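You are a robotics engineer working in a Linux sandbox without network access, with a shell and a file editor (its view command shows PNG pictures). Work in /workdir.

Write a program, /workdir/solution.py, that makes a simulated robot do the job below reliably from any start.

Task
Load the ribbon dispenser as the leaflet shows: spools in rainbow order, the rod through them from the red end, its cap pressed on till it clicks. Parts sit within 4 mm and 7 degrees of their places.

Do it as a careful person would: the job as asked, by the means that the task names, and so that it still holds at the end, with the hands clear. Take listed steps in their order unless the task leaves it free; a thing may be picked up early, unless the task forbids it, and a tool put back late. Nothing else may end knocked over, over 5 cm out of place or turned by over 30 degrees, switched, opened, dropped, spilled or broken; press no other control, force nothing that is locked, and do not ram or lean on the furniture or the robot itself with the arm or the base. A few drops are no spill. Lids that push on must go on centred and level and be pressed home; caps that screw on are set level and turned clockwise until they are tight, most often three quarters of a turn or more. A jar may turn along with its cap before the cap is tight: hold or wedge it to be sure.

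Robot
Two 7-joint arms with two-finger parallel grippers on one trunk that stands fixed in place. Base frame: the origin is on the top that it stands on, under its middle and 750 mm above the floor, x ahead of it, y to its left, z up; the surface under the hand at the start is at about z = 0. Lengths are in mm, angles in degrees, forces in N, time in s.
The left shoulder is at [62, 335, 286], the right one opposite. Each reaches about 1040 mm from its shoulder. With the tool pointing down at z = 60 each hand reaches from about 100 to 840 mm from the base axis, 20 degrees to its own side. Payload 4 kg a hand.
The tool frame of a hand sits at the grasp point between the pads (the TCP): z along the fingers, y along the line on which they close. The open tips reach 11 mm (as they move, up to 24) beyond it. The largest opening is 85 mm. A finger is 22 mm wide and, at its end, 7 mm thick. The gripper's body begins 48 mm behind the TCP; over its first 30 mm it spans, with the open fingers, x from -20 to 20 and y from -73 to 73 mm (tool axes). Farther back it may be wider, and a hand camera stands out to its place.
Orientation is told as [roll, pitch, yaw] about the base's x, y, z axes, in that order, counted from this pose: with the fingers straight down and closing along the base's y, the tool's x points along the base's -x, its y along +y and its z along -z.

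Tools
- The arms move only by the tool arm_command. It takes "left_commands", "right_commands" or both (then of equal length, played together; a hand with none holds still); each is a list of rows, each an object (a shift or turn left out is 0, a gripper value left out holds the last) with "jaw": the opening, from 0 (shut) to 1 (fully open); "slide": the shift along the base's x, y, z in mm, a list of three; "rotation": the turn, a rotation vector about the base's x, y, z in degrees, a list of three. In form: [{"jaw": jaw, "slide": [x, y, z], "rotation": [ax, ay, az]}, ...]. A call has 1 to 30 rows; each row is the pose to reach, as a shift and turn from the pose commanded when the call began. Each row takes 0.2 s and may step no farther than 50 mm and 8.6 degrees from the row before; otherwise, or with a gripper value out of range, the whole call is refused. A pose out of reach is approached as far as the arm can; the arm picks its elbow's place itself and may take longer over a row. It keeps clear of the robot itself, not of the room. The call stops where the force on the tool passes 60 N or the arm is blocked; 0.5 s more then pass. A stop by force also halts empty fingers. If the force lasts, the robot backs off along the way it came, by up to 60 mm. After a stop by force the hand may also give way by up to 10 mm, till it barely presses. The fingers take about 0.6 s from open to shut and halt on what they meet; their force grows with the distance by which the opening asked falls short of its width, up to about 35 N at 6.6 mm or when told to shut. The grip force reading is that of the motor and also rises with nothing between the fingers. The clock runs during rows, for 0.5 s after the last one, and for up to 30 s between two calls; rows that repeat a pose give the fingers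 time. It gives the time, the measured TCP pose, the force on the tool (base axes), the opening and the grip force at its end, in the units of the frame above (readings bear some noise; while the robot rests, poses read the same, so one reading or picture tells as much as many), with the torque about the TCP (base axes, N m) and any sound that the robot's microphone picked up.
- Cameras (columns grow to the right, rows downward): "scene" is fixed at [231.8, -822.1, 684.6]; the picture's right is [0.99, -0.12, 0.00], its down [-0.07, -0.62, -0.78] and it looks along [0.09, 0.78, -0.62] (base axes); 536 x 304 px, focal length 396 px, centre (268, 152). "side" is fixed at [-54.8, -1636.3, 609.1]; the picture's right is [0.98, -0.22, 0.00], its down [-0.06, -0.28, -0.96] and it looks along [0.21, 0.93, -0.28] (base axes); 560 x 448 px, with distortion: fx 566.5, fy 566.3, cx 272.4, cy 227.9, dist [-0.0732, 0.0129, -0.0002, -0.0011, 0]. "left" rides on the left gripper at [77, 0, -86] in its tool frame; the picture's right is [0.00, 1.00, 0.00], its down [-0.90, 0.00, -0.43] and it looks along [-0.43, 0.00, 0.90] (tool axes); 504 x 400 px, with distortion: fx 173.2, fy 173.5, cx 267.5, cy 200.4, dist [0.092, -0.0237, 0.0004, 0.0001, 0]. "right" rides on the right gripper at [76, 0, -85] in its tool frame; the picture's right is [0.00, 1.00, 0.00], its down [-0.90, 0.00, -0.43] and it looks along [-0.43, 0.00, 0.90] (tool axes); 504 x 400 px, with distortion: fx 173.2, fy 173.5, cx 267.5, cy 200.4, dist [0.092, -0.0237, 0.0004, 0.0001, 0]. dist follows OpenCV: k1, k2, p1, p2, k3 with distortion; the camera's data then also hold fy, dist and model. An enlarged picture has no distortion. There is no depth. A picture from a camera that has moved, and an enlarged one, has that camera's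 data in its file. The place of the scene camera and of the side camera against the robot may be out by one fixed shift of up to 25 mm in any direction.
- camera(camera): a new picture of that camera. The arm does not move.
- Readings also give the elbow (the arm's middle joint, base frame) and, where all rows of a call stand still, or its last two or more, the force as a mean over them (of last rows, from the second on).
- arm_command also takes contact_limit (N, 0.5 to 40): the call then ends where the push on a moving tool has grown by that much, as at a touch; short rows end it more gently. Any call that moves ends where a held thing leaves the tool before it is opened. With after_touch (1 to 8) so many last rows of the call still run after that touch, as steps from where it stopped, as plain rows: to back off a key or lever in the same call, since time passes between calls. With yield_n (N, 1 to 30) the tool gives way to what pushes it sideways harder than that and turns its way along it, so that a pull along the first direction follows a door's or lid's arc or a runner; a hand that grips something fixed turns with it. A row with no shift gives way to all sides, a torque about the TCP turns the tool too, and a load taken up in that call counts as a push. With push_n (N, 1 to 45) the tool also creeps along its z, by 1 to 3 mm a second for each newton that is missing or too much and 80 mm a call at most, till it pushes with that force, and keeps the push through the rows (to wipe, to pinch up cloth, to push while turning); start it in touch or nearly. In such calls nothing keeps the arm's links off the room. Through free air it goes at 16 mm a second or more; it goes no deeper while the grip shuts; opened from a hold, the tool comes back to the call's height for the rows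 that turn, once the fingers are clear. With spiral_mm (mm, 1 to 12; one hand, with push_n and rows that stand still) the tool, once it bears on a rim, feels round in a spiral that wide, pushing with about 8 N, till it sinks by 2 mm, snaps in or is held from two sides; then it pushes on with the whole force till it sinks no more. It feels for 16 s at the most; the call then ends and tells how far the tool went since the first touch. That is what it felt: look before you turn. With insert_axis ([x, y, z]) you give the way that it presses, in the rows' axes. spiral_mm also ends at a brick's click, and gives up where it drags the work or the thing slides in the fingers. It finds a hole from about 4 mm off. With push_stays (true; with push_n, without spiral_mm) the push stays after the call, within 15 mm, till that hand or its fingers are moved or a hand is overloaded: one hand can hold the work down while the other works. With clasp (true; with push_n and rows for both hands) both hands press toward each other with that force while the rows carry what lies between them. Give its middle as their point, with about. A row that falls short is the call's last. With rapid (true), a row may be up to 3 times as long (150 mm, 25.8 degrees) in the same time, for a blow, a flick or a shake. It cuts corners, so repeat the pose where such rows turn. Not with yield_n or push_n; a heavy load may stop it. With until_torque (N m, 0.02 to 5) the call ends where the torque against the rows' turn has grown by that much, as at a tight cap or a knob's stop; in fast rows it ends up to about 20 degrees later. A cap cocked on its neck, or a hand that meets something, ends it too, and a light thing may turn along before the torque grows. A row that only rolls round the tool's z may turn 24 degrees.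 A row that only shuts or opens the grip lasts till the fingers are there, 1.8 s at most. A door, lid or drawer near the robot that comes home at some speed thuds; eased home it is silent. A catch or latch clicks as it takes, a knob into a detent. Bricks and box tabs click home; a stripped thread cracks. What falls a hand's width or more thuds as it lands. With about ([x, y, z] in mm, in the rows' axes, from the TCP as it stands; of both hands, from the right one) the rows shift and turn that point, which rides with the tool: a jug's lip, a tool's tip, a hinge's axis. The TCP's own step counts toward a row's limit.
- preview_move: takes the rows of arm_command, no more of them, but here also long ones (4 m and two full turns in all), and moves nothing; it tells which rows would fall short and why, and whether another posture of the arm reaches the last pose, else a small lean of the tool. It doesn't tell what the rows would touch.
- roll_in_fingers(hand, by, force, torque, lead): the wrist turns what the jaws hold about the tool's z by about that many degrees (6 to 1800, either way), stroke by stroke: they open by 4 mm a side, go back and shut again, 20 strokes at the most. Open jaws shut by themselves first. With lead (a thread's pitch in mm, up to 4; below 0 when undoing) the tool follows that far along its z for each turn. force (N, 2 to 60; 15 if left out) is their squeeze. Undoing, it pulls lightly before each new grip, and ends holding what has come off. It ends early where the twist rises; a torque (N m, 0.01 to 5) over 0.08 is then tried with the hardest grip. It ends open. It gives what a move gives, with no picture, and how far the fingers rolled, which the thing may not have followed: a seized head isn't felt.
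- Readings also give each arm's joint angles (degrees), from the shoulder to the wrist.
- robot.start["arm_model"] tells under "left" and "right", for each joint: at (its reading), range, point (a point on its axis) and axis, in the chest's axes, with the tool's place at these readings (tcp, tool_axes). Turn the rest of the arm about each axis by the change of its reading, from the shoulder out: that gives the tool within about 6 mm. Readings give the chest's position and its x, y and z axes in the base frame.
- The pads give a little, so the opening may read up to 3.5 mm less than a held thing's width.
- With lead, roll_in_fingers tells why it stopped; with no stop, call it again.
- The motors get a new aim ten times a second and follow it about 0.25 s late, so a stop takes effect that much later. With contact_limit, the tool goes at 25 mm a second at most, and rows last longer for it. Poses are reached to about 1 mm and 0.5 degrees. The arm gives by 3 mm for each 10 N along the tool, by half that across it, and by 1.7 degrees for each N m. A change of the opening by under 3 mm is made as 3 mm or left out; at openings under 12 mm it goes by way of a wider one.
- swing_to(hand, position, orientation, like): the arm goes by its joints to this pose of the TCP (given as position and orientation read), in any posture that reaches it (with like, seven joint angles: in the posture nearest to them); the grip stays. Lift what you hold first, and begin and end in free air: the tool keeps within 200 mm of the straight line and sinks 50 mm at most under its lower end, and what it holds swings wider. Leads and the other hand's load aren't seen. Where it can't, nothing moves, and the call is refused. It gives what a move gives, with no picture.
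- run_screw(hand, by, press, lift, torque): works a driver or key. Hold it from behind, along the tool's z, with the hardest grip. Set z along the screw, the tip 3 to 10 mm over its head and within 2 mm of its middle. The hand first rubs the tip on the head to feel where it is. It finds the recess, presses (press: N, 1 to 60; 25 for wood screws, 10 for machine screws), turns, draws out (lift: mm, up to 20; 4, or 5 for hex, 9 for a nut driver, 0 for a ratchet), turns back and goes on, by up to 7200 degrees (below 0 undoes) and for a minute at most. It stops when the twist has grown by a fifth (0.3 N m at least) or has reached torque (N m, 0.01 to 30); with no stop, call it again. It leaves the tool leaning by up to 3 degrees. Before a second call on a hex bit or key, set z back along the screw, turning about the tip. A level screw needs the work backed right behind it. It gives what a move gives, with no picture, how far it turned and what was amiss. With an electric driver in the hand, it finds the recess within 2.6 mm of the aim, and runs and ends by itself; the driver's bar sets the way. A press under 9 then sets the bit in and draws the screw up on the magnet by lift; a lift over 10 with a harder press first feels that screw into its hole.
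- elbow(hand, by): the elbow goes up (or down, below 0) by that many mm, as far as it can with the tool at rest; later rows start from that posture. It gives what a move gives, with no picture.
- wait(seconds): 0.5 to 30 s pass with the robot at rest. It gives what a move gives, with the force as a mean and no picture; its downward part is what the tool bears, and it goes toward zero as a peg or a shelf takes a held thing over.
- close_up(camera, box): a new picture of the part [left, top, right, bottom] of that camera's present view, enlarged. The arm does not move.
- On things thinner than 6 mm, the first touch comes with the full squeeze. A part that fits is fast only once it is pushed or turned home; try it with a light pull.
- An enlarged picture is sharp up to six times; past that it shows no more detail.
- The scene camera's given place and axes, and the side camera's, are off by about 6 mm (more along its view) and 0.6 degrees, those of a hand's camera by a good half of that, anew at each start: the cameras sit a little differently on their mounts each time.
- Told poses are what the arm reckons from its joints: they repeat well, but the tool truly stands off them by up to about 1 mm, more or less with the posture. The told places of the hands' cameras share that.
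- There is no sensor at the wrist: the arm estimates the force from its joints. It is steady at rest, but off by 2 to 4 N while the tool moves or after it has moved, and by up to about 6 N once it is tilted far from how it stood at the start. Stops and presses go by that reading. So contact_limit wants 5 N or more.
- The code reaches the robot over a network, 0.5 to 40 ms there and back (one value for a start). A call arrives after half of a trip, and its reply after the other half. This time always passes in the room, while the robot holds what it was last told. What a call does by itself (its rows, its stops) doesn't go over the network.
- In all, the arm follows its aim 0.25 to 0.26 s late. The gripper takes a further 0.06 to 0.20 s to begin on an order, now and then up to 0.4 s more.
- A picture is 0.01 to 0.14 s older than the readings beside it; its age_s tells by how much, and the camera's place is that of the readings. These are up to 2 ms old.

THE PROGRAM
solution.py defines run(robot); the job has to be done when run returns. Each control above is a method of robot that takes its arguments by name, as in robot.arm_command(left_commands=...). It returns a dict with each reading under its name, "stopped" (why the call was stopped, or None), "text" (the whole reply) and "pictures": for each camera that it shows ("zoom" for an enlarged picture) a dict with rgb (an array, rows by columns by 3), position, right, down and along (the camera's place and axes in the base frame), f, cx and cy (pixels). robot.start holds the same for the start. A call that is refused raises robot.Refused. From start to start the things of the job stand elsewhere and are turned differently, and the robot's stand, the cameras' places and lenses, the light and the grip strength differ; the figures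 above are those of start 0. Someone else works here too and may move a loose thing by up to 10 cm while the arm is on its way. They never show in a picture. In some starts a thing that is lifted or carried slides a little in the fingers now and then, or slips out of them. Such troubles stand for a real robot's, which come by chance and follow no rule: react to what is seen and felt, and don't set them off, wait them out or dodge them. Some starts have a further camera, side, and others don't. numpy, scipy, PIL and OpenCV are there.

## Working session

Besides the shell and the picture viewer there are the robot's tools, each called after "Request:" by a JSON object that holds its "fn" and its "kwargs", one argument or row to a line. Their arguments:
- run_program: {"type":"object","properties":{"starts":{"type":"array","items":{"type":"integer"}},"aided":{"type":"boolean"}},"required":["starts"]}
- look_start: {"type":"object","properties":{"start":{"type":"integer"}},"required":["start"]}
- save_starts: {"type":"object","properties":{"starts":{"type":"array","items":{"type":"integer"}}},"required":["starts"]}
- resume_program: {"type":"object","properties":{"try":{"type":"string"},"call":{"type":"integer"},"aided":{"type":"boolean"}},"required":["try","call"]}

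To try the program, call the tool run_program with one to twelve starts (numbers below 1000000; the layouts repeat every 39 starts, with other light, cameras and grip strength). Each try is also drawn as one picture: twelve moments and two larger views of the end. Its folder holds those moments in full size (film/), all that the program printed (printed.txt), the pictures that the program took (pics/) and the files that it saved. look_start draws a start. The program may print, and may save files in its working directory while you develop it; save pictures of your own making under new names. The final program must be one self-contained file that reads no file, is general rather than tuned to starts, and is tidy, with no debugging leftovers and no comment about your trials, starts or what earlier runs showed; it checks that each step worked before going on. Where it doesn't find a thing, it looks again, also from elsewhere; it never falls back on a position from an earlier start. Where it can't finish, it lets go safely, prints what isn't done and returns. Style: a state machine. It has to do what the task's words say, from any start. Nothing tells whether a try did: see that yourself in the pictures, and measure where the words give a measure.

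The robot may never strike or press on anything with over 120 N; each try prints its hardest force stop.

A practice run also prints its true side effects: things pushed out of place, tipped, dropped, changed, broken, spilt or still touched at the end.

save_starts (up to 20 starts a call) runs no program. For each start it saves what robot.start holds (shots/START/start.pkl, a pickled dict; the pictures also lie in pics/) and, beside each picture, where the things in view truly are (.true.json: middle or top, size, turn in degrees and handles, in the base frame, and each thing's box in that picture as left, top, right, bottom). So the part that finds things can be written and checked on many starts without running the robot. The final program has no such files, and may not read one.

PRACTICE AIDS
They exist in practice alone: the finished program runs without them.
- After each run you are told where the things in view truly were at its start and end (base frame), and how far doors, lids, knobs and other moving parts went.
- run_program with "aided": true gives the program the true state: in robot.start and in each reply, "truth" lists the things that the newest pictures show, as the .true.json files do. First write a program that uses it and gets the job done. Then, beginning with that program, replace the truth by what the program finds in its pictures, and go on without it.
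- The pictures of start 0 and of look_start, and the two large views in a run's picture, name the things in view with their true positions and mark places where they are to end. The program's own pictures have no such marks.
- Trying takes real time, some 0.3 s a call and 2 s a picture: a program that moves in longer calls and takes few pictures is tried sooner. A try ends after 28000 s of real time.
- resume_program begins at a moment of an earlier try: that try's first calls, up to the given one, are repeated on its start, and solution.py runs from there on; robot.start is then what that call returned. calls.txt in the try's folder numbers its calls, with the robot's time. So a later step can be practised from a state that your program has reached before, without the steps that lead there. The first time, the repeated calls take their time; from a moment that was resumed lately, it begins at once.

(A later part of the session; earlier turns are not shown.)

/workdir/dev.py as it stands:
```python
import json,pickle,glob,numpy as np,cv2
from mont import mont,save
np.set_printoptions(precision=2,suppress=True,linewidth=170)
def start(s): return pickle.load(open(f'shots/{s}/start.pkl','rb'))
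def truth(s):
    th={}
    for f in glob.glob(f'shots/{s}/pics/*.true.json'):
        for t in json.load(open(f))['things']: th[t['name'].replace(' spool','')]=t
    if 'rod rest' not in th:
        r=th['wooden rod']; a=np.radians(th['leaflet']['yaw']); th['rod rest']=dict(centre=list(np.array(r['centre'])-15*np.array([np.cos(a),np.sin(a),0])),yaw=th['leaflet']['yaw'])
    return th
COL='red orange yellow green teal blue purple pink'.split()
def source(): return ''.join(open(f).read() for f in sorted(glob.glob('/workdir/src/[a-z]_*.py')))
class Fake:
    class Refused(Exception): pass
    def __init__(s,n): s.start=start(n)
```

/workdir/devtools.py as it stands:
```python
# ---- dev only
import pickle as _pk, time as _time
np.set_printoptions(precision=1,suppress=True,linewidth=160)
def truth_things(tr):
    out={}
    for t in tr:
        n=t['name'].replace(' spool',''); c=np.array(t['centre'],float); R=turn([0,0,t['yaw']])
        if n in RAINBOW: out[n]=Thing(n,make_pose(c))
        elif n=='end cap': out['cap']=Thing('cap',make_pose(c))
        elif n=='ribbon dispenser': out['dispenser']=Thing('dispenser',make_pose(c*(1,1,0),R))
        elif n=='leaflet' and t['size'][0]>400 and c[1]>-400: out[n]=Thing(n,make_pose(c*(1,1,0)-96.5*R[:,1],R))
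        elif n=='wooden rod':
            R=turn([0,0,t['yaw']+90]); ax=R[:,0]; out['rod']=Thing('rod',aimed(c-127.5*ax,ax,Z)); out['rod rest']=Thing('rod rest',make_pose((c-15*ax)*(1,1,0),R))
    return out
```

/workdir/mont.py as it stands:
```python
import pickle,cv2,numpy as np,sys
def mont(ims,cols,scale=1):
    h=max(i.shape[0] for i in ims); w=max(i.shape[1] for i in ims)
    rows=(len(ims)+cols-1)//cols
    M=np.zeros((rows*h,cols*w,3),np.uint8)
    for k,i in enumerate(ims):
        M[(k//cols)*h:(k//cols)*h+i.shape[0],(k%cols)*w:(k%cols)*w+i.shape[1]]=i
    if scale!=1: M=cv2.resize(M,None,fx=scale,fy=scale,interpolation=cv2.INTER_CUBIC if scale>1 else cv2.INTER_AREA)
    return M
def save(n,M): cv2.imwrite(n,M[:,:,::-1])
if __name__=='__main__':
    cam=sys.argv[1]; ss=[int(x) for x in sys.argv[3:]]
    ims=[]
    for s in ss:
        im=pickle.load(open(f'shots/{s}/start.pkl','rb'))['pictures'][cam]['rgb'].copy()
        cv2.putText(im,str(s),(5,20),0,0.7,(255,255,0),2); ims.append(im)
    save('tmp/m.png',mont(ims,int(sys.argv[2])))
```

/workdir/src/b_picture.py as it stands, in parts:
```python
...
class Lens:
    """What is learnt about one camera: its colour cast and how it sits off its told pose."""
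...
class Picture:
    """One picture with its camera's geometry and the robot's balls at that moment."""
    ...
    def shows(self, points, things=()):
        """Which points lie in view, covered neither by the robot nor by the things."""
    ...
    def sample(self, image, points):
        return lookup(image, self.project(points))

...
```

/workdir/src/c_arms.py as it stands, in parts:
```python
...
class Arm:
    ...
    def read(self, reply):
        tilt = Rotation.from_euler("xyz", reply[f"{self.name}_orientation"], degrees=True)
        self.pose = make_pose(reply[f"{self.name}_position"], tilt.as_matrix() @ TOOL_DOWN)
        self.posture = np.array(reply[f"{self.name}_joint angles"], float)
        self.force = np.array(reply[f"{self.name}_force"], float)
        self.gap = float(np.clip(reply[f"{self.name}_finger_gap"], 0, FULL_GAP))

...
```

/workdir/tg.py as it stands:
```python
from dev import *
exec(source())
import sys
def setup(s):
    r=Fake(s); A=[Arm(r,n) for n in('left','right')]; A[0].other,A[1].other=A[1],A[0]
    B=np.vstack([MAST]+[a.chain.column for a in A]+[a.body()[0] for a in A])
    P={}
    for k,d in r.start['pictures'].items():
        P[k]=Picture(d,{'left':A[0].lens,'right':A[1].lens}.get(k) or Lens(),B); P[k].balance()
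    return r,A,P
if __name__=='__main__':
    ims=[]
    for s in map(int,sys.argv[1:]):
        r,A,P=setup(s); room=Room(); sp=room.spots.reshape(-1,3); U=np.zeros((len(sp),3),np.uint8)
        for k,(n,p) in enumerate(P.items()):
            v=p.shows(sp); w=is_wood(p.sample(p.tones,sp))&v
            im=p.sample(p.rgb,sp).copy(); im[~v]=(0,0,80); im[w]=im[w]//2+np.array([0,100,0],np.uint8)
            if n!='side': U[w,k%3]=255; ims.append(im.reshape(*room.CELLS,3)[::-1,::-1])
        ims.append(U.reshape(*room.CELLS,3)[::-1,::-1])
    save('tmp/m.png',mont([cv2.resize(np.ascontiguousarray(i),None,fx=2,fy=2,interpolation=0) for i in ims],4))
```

Request:
{"fn": "run_program", "kwargs": {
  "starts": [0,1,19,12,38,17],
  "aided": true
}}

```text
start 0: the program ran to its end; ended at 40 s after 18 calls; force stops 0; side effects: none; picture: runs/008_start0/film.png
truly, at the start (base frame, mm): ribbon dispenser middle [332.0, -74.0, 29.0], turned -78.0 degrees; red spool middle [180.0, -294.0, 11.0], turned 172.0 degrees; orange spool middle [266.0, 184.0, 11.0], turned -171.0 degrees; yellow spool middle [156.0, -207.0, 11.0], turned 126.0 degrees; green spool middle [128.0, 25.0, 11.0], turned 19.0 degrees; teal spool middle [414.0, 193.0, 11.0], turned 48.0 degrees; blue spool middle [358.0, -367.0, 11.0], turned 161.0 degrees; purple spool middle [287.0, 341.0, 11.0], turned -46.0 degrees; pink spool middle [439.0, -328.0, 11.0], turned 64.0 degrees; wooden rod middle [445.0, -50.0, 28.0], turned -168.0 degrees; end cap middle [446.0, -232.0, 13.0], turned 15.0 degrees; leaflet middle [639.0, -9.0, 133.0], turned -78.0 degrees; rod rest middle [442.0, -35.0, 15.0], turned -78.0 degrees; flameless candle middle [501.0, -709.0, 32.0], turned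 -79.0 degrees
truly, at the end (base frame, mm): ribbon dispenser middle [332.0, -74.0, 29.0], turned -78.0 degrees; red spool middle [180.0, -294.0, 11.0], turned 172.0 degrees; orange spool middle [266.0, 184.0, 11.0], turned -171.0 degrees; yellow spool middle [156.0, -207.0, 11.0], turned 126.0 degrees; green spool middle [128.0, 25.0, 11.0], turned 19.0 degrees; teal spool middle [414.0, 193.0, 11.0], turned 48.0 degrees; blue spool middle [358.0, -367.0, 11.0], turned 161.0 degrees; purple spool middle [287.0, 341.0, 11.0], turned -46.0 degrees; pink spool middle [439.0, -328.0, 11.0], turned 64.0 degrees; wooden rod middle [445.0, -50.0, 28.0], turned -168.0 degrees; end cap middle [446.0, -232.0, 13.0], turned 15.0 degrees; rod rest middle [442.0, -35.0, 15.0], turned -78.0 degrees; burner grate middle [170.0, 734.0, 185.0], turned -79.0 degrees; leaflet middle [639.0, -9.0, 133.0], turned -78.0 degrees
['dispenser', 'red', 'orange', 'yellow', 'green', 'teal', 'blue', 'purple', 'pink', 'rod', 'rod rest', 'cap', 'leaflet']
left (180, 130, 0) 3.2 [306.1  59.9 268.2] [-0.4  0.2 -0.9] q [ 59.8  31.3  30.   81.5 -16.7  99.3  59.1] dq 4.4 5.7
left (380, 230, 0) 3.0 [323.1  57.5 244.3] [ 0.2  0.6 -0.8] q [ 66.2  30.9   0.4  88.7  24.7  88.7 -68.7] dq 0.4 4.6
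left (600, 100, 0) 1.7 [490.1 -10.2 261.5] [ 0.4  0.4 -0.8] q [  56.    37.2    1.2   70.9   31.5   79.8 -107.8] dq 1.2 2.3
right (180, -150, 0) 2.3 [232.4 -16.8 188.5] [-0.2 -0.5 -0.8] q [ 77.8  42.6  27.   81.9  -9.5  95.6 -90.4] dq 1.6 7.1
right (400, -300, 0) 1.7 [399.9 -81.2 213. ] [ 0.  -0.7 -0.7] q [  67.8   48.6   26.7   72.1   12.9   97.1 -135.3] dq 0.5 2.6
right (400, -50, 0) 2.2 [238.1  31.3 246.6] [ 0.5 -0.3 -0.8] q [ 63.8  29.9 -36.9  97.7  46.8  86.5 -66.9] dq 2.0 6.1

start 1: the program ran to its end; ended at 64 s after 31 calls; force stops 0; side effects: none; picture: runs/008_start1/film.png
truly, at the start (base frame, mm): ribbon dispenser middle [495.0, 98.0, 29.0], turned -163.0 degrees; red spool middle [380.0, 276.0, 11.0], turned 79.0 degrees; orange spool middle [795.0, 249.0, 11.0], turned 11.0 degrees; yellow spool middle [292.0, 55.0, 11.0], turned 49.0 degrees; green spool middle [590.0, 259.0, 11.0], turned -124.0 degrees; teal spool middle [721.0, 191.0, 11.0], turned -2.0 degrees; blue spool middle [217.0, -19.0, 11.0], turned -6.0 degrees; purple spool middle [707.0, 346.0, 11.0], turned 31.0 degrees; pink spool middle [326.0, 203.0, 11.0], turned 5.0 degrees; wooden rod middle [528.0, -13.0, 28.0], turned 107.0 degrees; end cap middle [170.0, 131.0, 13.0], turned 43.0 degrees; rod rest middle [542.0, -7.0, 15.0], turned -163.0 degrees; leaflet middle [586.0, -202.0, 133.0], turned -163.0 degrees
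truly, at the end (base frame, mm): ribbon dispenser middle [495.0, 98.0, 29.0], turned -163.0 degrees; red spool middle [380.0, 276.0, 11.0], turned 79.0 degrees; orange spool middle [795.0, 249.0, 11.0], turned 11.0 degrees; yellow spool middle [292.0, 55.0, 11.0], turned 49.0 degrees; green spool middle [590.0, 259.0, 11.0], turned -124.0 degrees; teal spool middle [721.0, 191.0, 11.0], turned -2.0 degrees; blue spool middle [217.0, -19.0, 11.0], turned -6.0 degrees; purple spool middle [707.0, 346.0, 11.0], turned 31.0 degrees; pink spool middle [326.0, 203.0, 11.0], turned 5.0 degrees; wooden rod middle [528.0, -13.0, 28.0], turned 107.0 degrees; end cap middle [170.0, 131.0, 13.0], turned 43.0 degrees; rod rest middle [542.0, -7.0, 15.0], turned -163.0 degrees; leaflet middle [586.0, -202.0, 133.0], turned -163.0 degrees
['dispenser', 'red', 'orange', 'yellow', 'green', 'teal', 'blue', 'purple', 'pink', 'rod', 'rod rest', 'cap', 'leaflet']
left (180, 130, 0) 2.3 [311.1  72.2 187.5] [-0.6  0.2 -0.8] q [  38.1   40.     1.7   83.3  -10.5   92.4 -119.9] dq 1.7 16.4
left (380, 230, 0) 0.9 [322.   58.6 245.3] [ 0.2  0.6 -0.8] q [ 66.1  30.5   0.1  89.1  24.9  88.6 -69. ] dq 0.2 5.9
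left (600, 100, 0) 0.7 [438.   19.8 244.5] [ 0.5  0.2 -0.8] q [ 60.6  25.1  -1.   98.4  43.   61.7 -35.8] dq 1.0 4.1
right (180, -150, 0) 3.6 [232.4 -16.5 187.5] [-0.2 -0.5 -0.8] q [ 78.5  43.   28.3  81.8 -10.   95.6 -89.5] dq 0.3 17.9
right (400, -300, 0) 2.0 [400.9 -81.9 211.8] [ 0.  -0.7 -0.7] q [  67.5   48.6   26.3   72.1   13.1   97.  -135.7] dq 0.1 2.6
right (400, -50, 0) 2.6 [237.6  30.3 245. ] [ 0.5 -0.3 -0.8] q [ 63.9  29.9 -36.8  98.   46.9  86.3 -67.2] dq 2.1 3.1

start 19: the program ran to its end; ended at 42 s after 15 calls; force stops 0; side effects: none; picture: runs/008_start19/film.png
truly, at the start (base frame, mm): ribbon dispenser middle [51.0, -159.0, 29.0], turned -136.0 degrees; red spool middle [199.0, -175.0, 11.0], turned -170.0 degrees; orange spool middle [388.0, 189.0, 11.0], turned 40.0 degrees; yellow spool middle [441.0, -356.0, 11.0], turned 140.0 degrees; green spool middle [138.0, 146.0, 11.0], turned -150.0 degrees; teal spool middle [211.0, -37.0, 11.0], turned 47.0 degrees; blue spool middle [256.0, -461.0, 11.0], turned 61.0 degrees; purple spool middle [319.0, 70.0, 11.0], turned -88.0 degrees; pink spool middle [430.0, -499.0, 11.0], turned -58.0 degrees; wooden rod middle [374.0, -131.0, 28.0], turned -168.0 degrees; end cap middle [6.0, -381.0, 13.0], turned 105.0 degrees; leaflet middle [568.0, -90.0, 133.0], turned -78.0 degrees; rod rest middle [370.0, -116.0, 15.0], turned -78.0 degrees; flameless candle middle [430.0, -780.0, 32.0], turned -79.0 degrees; candle cup middle [332.0, -799.0, 9.0], turned -79.0 degrees; corner post middle [385.0, -891.0, 80.0], turned 11.0 degrees
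truly, at the end (base frame, mm): ribbon dispenser middle [51.0, -159.0, 29.0], turned -136.0 degrees; red spool middle [199.0, -175.0, 11.0], turned -170.0 degrees; orange spool middle [388.0, 189.0, 11.0], turned 40.0 degrees; yellow spool middle [441.0, -356.0, 11.0], turned 140.0 degrees; green spool middle [138.0, 146.0, 11.0], turned -150.0 degrees; teal spool middle [211.0, -37.0, 11.0], turned 47.0 degrees; blue spool middle [256.0, -461.0, 11.0], turned 61.0 degrees; purple spool middle [319.0, 70.0, 11.0], turned -88.0 degrees; pink spool middle [430.0, -499.0, 11.0], turned -58.0 degrees; wooden rod middle [374.0, -131.0, 28.0], turned -168.0 degrees; end cap middle [6.0, -381.0, 13.0], turned 105.0 degrees; leaflet middle [568.0, -90.0, 133.0], turned -78.0 degrees; rod rest middle [370.0, -116.0, 15.0], turned -78.0 degrees; burner cap middle [217.0, 686.0, 185.0], turned -79.0 degrees; burner grate middle [99.0, 663.0, 185.0], turned -79.0 degrees
['dispenser', 'red', 'orange', 'yellow', 'green', 'teal', 'blue', 'purple', 'pink', 'rod', 'rod rest', 'cap', 'leaflet']
left (180, 130, 0) 40 no arm has a free way there
left (380, 230, 0) 3.8 [323.   57.9 244.8] [ 0.2  0.6 -0.8] q [ 86.3  32.9  32.4  89.7  12.8  84.  -55.1] dq 1.9 11.3
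left (600, 100, 0) 1.8 [490.4 -10.3 261.2] [ 0.4  0.4 -0.8] q [  55.8   37.3    1.    70.5   31.2   80.1 -107.6] dq 1.0 2.7
right (180, -150, 0) 2.7 [231.6 -16.5 187.8] [-0.3 -0.5 -0.8] q [  62.7   41.     0.3   81.2    1.5   94.5 -104. ] dq 0.3 15.0
right (400, -300, 0) 2.3 [399.9 -80.7 212.5] [-0.  -0.7 -0.7] q [  66.9   48.3   25.2   72.    13.3   97.2 -136.1] dq 1.0 2.6
right (400, -50, 0) 2.5 [359.8  13.7 295. ] [ 0.1 -0.2 -1. ] q [ 36.   28.4 -35.6  78.6  28.1  86.4 -26.7] dq 2.1 4.7

start 12: the program ran to its end; ended at 46 s after 19 calls; force stops 0; side effects: none; picture: runs/008_start12/film.png
truly, at the start (base frame, mm): ribbon dispenser middle [134.0, -177.0, 29.0], turned 160.0 degrees; red spool middle [311.0, -251.0, 11.0], turned -19.0 degrees; orange spool middle [326.0, 138.0, 11.0], turned 59.0 degrees; yellow spool middle [459.0, -368.0, 11.0], turned -98.0 degrees; green spool middle [122.0, 55.0, 11.0], turned -46.0 degrees; teal spool middle [281.0, -25.0, 11.0], turned -47.0 degrees; blue spool middle [175.0, -377.0, 11.0], turned 129.0 degrees; purple spool middle [309.0, 278.0, 11.0], turned 57.0 degrees; pink spool middle [548.0, -418.0, 11.0], turned -67.0 degrees; wooden rod middle [444.0, -119.0, 28.0], turned -169.0 degrees; end cap middle [343.0, -311.0, 13.0], turned 45.0 degrees; flameless candle middle [501.0, -780.0, 32.0], turned -79.0 degrees; candle cup middle [403.0, -799.0, 9.0], turned -79.0 degrees; corner post middle [456.0, -891.0, 80.0], turned 11.0 degrees; corner post middle [397.0, -902.0, 80.0], turned -79.0 degrees; leaflet middle [638.0, -81.0, 133.0], turned -79.0 degrees
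truly, at the end (base frame, mm): ribbon dispenser middle [134.0, -177.0, 29.0], turned 160.0 degrees; red spool middle [311.0, -251.0, 11.0], turned -19.0 degrees; orange spool middle [326.0, 138.0, 11.0], turned 59.0 degrees; yellow spool middle [459.0, -368.0, 11.0], turned -98.0 degrees; green spool middle [122.0, 55.0, 11.0], turned -46.0 degrees; teal spool middle [281.0, -25.0, 11.0], turned -47.0 degrees; blue spool middle [175.0, -377.0, 11.0], turned 129.0 degrees; purple spool middle [309.0, 278.0, 11.0], turned 57.0 degrees; pink spool middle [548.0, -418.0, 11.0], turned -67.0 degrees; wooden rod middle [444.0, -119.0, 28.0], turned -169.0 degrees; end cap middle [343.0, -311.0, 13.0], turned 45.0 degrees; rod rest middle [440.0, -104.0, 15.0], turned -79.0 degrees; leaflet middle [638.0, -81.0, 133.0], turned -79.0 degrees; burner cap middle [287.0, 686.0, 185.0], turned -79.0 degrees
['dispenser', 'red', 'orange', 'yellow', 'green', 'teal', 'blue', 'purple', 'pink', 'rod', 'rod rest', 'cap', 'leaflet']
left (180, 130, 0) 3.3 [305.8  60.4 268.1] [-0.4  0.2 -0.9] q [ 59.8  31.2  30.2  81.7 -16.9  99.2  59.4] dq 4.2 3.7
left (380, 230, 0) 3.0 [323.3  57.9 244.4] [ 0.2  0.6 -0.8] q [ 66.1  30.7   0.5  88.8  24.6  88.5 -68.5] dq 0.5 5.9
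left (600, 100, 0) 1.8 [446.  -55.  211.9] [ 0.5  0.5 -0.7] q [  68.4   47.8    2.2   69.6   41.2   85.6 -123.7] dq 2.2 3.3
right (180, -150, 0) 2.7 [ 317.6 -110.1  269.2] [-0.4 -0.2 -0.9] q [ 34.4  26.    0.7  86.5  -7.1  94.2 -75. ] dq 0.6 18.5
right (400, -300, 0) 1.0 [ 342.4 -129.3  245.2] [ 0.2 -0.6 -0.8] q [ 58.4  24.3  -1.6  99.8  28.3  82.5 -67. ] dq 1.7 3.3
right (400, -50, 0) 1.2 [274.1  18.5 269. ] [ 0.4 -0.2 -0.9] q [ 49.   24.9 -41.7  96.   41.3  82.1  -9.5] dq 2.7 4.2

start 38: the program ran to its end; ended at 31 s after 10 calls; force stops 0; side effects: none; picture: runs/008_start38/film.png
truly, at the start (base frame, mm): ribbon dispenser middle [454.0, 310.0, 29.0], turned 36.0 degrees; red spool middle [393.0, 125.0, 11.0], turned 23.0 degrees; orange spool middle [877.0, 185.0, 11.0], turned -15.0 degrees; yellow spool middle [237.0, 239.0, 11.0], turned -22.0 degrees; green spool middle [728.0, 229.0, 11.0], turned 66.0 degrees; teal spool middle [654.0, 102.0, 11.0], turned 52.0 degrees; blue spool middle [322.0, 26.0, 11.0], turned -132.0 degrees; purple spool middle [774.0, -6.0, 11.0], turned -154.0 degrees; pink spool middle [183.0, 148.0, 11.0], turned -93.0 degrees; wooden rod middle [522.0, -15.0, 28.0], turned 105.0 degrees; end cap middle [223.0, -79.0, 13.0], turned -164.0 degrees; rod rest middle [537.0, -10.0, 15.0], turned -165.0 degrees; leaflet middle [574.0, -206.0, 133.0], turned -165.0 degrees
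truly, at the end (base frame, mm): ribbon dispenser middle [454.0, 310.0, 29.0], turned 36.0 degrees; red spool middle [393.0, 125.0, 11.0], turned 23.0 degrees; orange spool middle [877.0, 185.0, 11.0], turned -15.0 degrees; yellow spool middle [237.0, 239.0, 11.0], turned -22.0 degrees; green spool middle [728.0, 229.0, 11.0], turned 66.0 degrees; teal spool middle [654.0, 102.0, 11.0], turned 52.0 degrees; blue spool middle [322.0, 26.0, 11.0], turned -132.0 degrees; purple spool middle [774.0, -6.0, 11.0], turned -154.0 degrees; pink spool middle [183.0, 148.0, 11.0], turned -93.0 degrees; wooden rod middle [522.0, -15.0, 28.0], turned 105.0 degrees; end cap middle [223.0, -79.0, 13.0], turned -164.0 degrees; rod rest middle [537.0, -10.0, 15.0], turned -165.0 degrees; leaflet middle [574.0, -206.0, 133.0], turned -165.0 degrees
['dispenser', 'red', 'orange', 'yellow', 'green', 'teal', 'blue', 'purple', 'pink', 'rod', 'rod rest', 'cap', 'leaflet']
left (180, 130, 0) 2.6 [334.7 283.9 212.2] [-0.5 -0.5 -0.7] q [124.5 -48.9 115.4 103.6   5.6  82.2 121.3] dq 5.6 5.6
left (380, 230, 0) 2.7 [461.6 392.3 244.9] [-0.3 -0.5 -0.8] q [130.2 -40.9 140.9  80.2  -4.   90.2  55.1] dq 8.9 9.5
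left (600, 100, 0) 40 no arm has a free way there
right (180, -150, 0) 2.5 [312.8 -97.8 188.1] [-0.5 -0.3 -0.8] q [ 53.3  40.8  28.9  86.4 -18.1  95.1 111.6] dq 0.9 6.3
right (400, -300, 0) 3.0 [ 469.7 -172.7  267.9] [-0.2 -0.4 -0.9] q [ 46.9  38.2  30.8  69.5   0.5  96.7 -15.6] dq 1.1 4.9
right (400, -50, 0) 2.1 [359.   48.6 209.9] [ 0.1 -0.4 -0.9] q [ 63.6  42.   -0.1  69.4  19.2  89.2 -19.9] dq 0.1 2.1

start 17: the program ran to its end; ended at 34 s after 15 calls; force stops 0; side effects: none; picture: runs/008_start17/film.png
truly, at the start (base frame, mm): ribbon dispenser middle [234.0, -85.0, 29.0], turned -81.0 degrees; red spool middle [507.0, -373.0, 11.0], turned -10.0 degrees; orange spool middle [282.0, 142.0, 11.0], turned 27.0 degrees; yellow spool middle [298.0, -335.0, 11.0], turned 152.0 degrees; green spool middle [63.0, -173.0, 11.0], turned 52.0 degrees; teal spool middle [126.0, 203.0, 11.0], turned -131.0 degrees; blue spool middle [175.0, -388.0, 11.0], turned 102.0 degrees; purple spool middle [83.0, 140.0, 11.0], turned -53.0 degrees; pink spool middle [248.0, -543.0, 11.0], turned 149.0 degrees; wooden rod middle [348.0, -67.0, 28.0], turned -171.0 degrees; end cap middle [415.0, -256.0, 13.0], turned -3.0 degrees; leaflet middle [544.0, -35.0, 133.0], turned -81.0 degrees; rod rest middle [345.0, -52.0, 15.0], turned -81.0 degrees; flameless candle middle [430.0, -780.0, 32.0], turned -79.0 degrees; candle cup middle [332.0, -799.0, 9.0], turned -79.0 degrees; corner post middle [385.0, -891.0, 80.0], turned 11.0 degrees
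truly, at the end (base frame, mm): ribbon dispenser middle [234.0, -85.0, 29.0], turned -81.0 degrees; red spool middle [507.0, -373.0, 11.0], turned -10.0 degrees; orange spool middle [282.0, 142.0, 11.0], turned 27.0 degrees; yellow spool middle [298.0, -335.0, 11.0], turned 152.0 degrees; green spool middle [63.0, -173.0, 11.0], turned 52.0 degrees; teal spool middle [126.0, 203.0, 11.0], turned -131.0 degrees; blue spool middle [175.0, -388.0, 11.0], turned 102.0 degrees; purple spool middle [83.0, 140.0, 11.0], turned -53.0 degrees; pink spool middle [248.0, -543.0, 11.0], turned 149.0 degrees; wooden rod middle [348.0, -67.0, 28.0], turned -171.0 degrees; end cap middle [415.0, -256.0, 13.0], turned -3.0 degrees; rod rest middle [345.0, -52.0, 15.0], turned -81.0 degrees; leaflet middle [544.0, -35.0, 133.0], turned -81.0 degrees; burner cap middle [217.0, 686.0, 185.0], turned -79.0 degrees; burner grate middle [99.0, 663.0, 185.0], turned -79.0 degrees
['dispenser', 'red', 'orange', 'yellow', 'green', 'teal', 'blue', 'purple', 'pink', 'rod', 'rod rest', 'cap', 'leaflet']
left (180, 130, 0) 3.7 [267.8  41.5 277.1] [-0.3  0.3 -0.9] q [ 73.5  27.   33.5  85.2 -12.5  95.2   6.5] dq 4.4 4.4
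left (380, 230, 0) 2.6 [340.1  25.4 221.9] [ 0.1  0.7 -0.7] q [ 79.9  44.9  27.6  75.4  12.   94.5 -99.1] dq 0.2 4.1
left (600, 100, 0) 1.7 [427.  -16.7 221.8] [ 0.6  0.4 -0.7] q [ 68.4  35.5   0.5  90.6  46.1  71.4 -87.6] dq 0.5 1.9
right (180, -150, 0) 2.5 [231.6 -16.6 187.9] [-0.3 -0.5 -0.8] q [  62.1   41.2   -0.8   81.     2.    94.8 -104.9] dq 0.8 6.7
right (400, -300, 0) 0.9 [ 342.5 -129.4  245.3] [ 0.2 -0.6 -0.8] q [ 58.9  24.3  -0.9  99.7  28.   82.4 -66.4] dq 0.9 2.4
right (400, -50, 0) 1.1 [273.8  18.6 268.4] [ 0.4 -0.2 -0.9] q [ 48.7  25.3 -42.7  96.   42.   82.6 -10.1] dq 1.8 4.0
```

```bash
ls /workdir/runs
```

```text
002_start1
004_start0
005_start23
006_start0
007_start23
008_start0
008_start1
008_start12
008_start17
008_start19
008_start38
```

```bash
cd /workdir; cat > ts.py <<'E'
from dev import *
from tg import *
exec(open('devtools.py').read())
def load(s,run='008'):
    log,st,marg=pickle.load(open(f'runs/{run}_start{s}/log.pkl','rb')); r,A,P=setup(s); pics=[P['left'],P['right']]
    for n,rgb,told,rb in log:
        d=dict(st['pictures'][n],rgb=rgb,position=told[:3,3],right=told[:3,0],down=told[:3,1],along=told[:3,2]); pics.append(Picture(d,P[n].lens,rb))
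    return pics,P,truth_things(st['truth']),marg
if __name__=='__main__':
    ims=[]
    for s in map(int,sys.argv[1:]):
        pics,P,T,m=load(s); ims+=[p.rgb for p in pics[2:]]
    save('tmp/m.png',mont(ims,3))
E
python ts.py 12 17; cat runs/008_start12/calls.txt | cut -c1-150
```

```text
1 4.7 s swing_to
2 4.7 s camera
3 12.0 s swing_to
4 12.0 s camera
5 15.7 s swing_to
6 15.7 s camera
7 19.4 s swing_to
8 22.2 s swing_to
9 24.9 s swing_to
10 30.5 s swing_to
11 34.0 s swing_to
12 37.4 s swing_to
13 38.9 s swing_to
14 38.9 s camera
15 41.5 s swing_to
16 41.5 s camera
17 42.5 s swing_to
18 46.0 s swing_to
19 46.0 s camera
```

View /workdir/tmp/m.png

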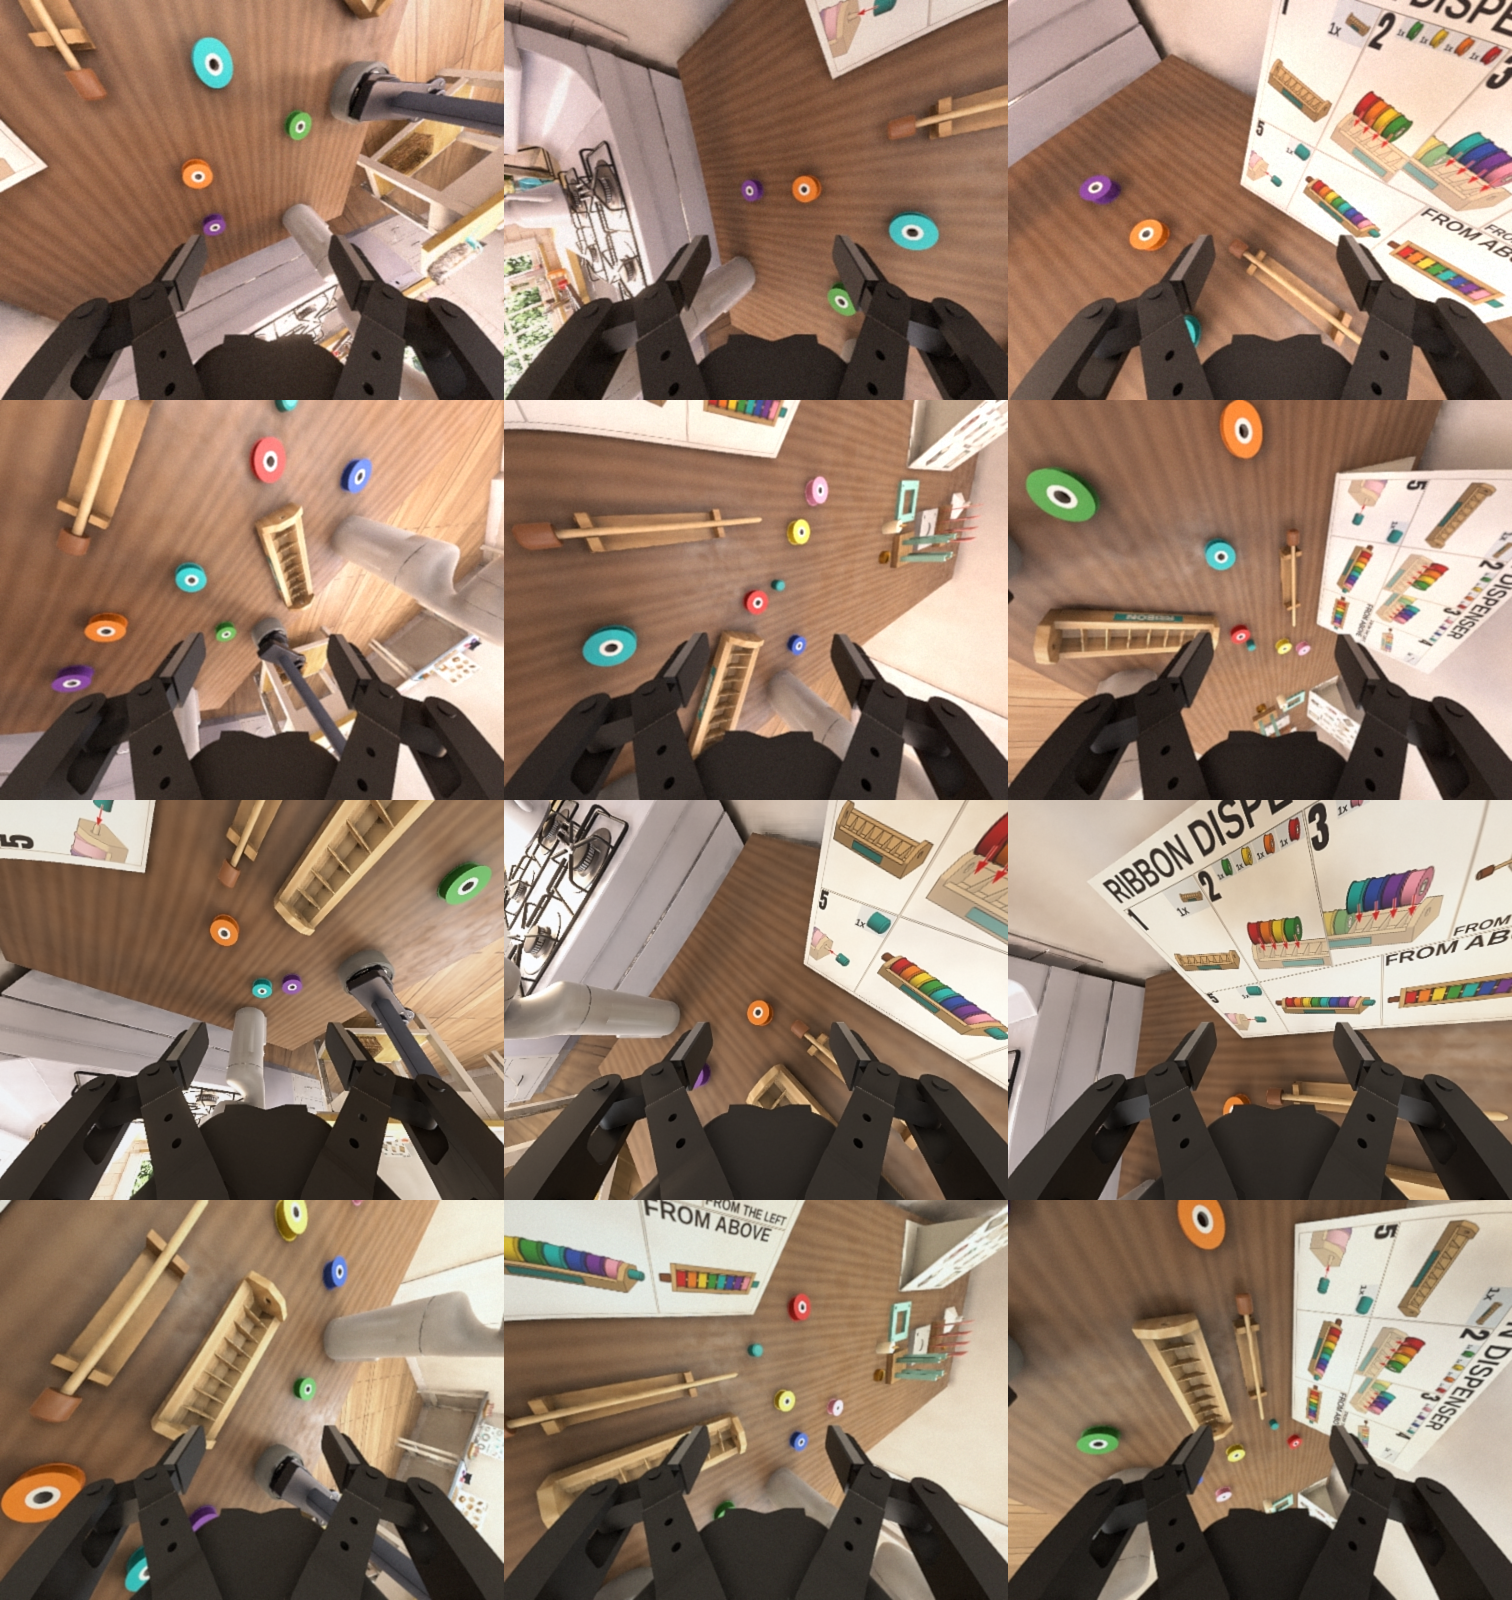

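```bash
cd /workdir; cat > tt.py <<'E'
from ts import *
G=np.dstack([np.indices((500,500)).transpose(1,2,0)*2.0+(-120,-500),np.full((500,500),31.)])
ims=[]
for s in map(int,sys.argv[1:]):
    pics,P,T,m=load(s); acc=0;w=0;F=0;B=0
    for p in pics:
        sp=G.reshape(-1,3); v=p.shows(sp,[T['leaflet']]).reshape(500,500)
        d=G-p.eye; r=np.linalg.norm(d,axis=2); ww=v*(np.abs(d[...,2])/r)**2*(300/r)**2
        acc=acc+p.sample(p.rgb,G)*ww[...,None]; w=w+ww
        t=p.sample(p.tones,G); B=B+t*ww[...,None]
    im=(acc/(w[...,None]+1e-6)).astype(np.uint8); B=B/(w[...,None]+1e-6)
    ims+=[im[::-1,::-1],np.dstack([(128+B[...,2]*200).clip(0,255)]*3).astype(np.uint8)[::-1,::-1],np.dstack([(128-(B[...,0]+B[...,1])*600).clip(0,255)]*3).astype(np.uint8)[::-1,::-1]]
save('tmp/m.png',mont([np.ascontiguousarray(i) for i in ims],3))
E
python tt.py 12 17 38
```

```text
(no output)
```

View /workdir/tmp/m.png

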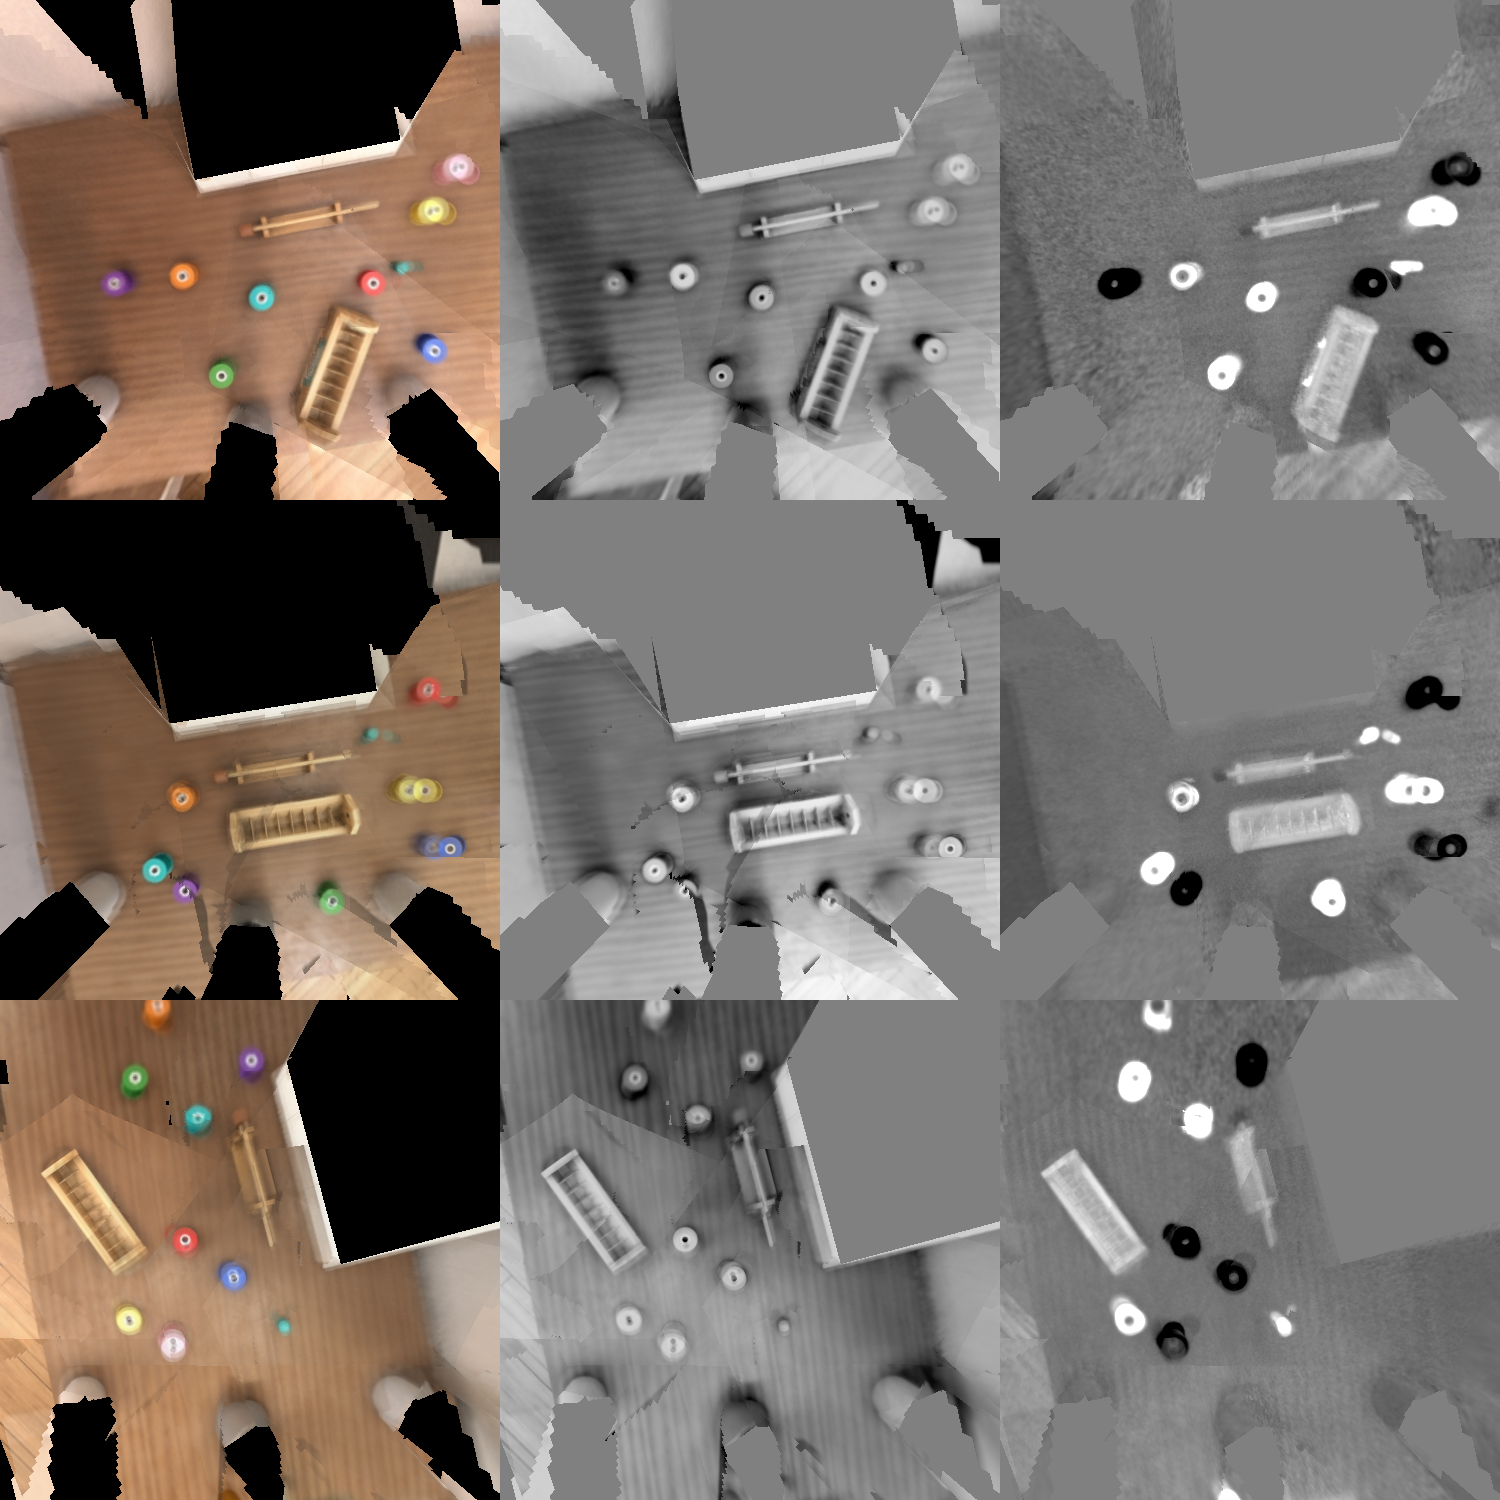

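```bash
cd /workdir; cat > t3.py <<'E'
from dev import *
exec(source())
L=pickle.load(open('runs/005_start23/log.pkl','rb')); lens=Lens(); lens.offset=np.array([-2.06,-1.2,2.83,.4,.21,.07])
far=np.array([[0,0,5000,1.]]); P=[Picture(l[3],lens,far) for l in L]
print([p.rgb.shape for p in P[:6]],[p.centre for p in P[:3]])
save('tmp/m.png',mont([P[i].rgb for i in (1,3,5,7,10,11)],3,1.1))
E
python t3.py
```

```text
[(396, 504, 3), (396, 504, 3), (396, 504, 3), (396, 504, 3), (396, 504, 3), (396, 504, 3)] [array([253.3, 248.1]), array([-122.7,  338.3]), array([635.8, 338.8])]
```

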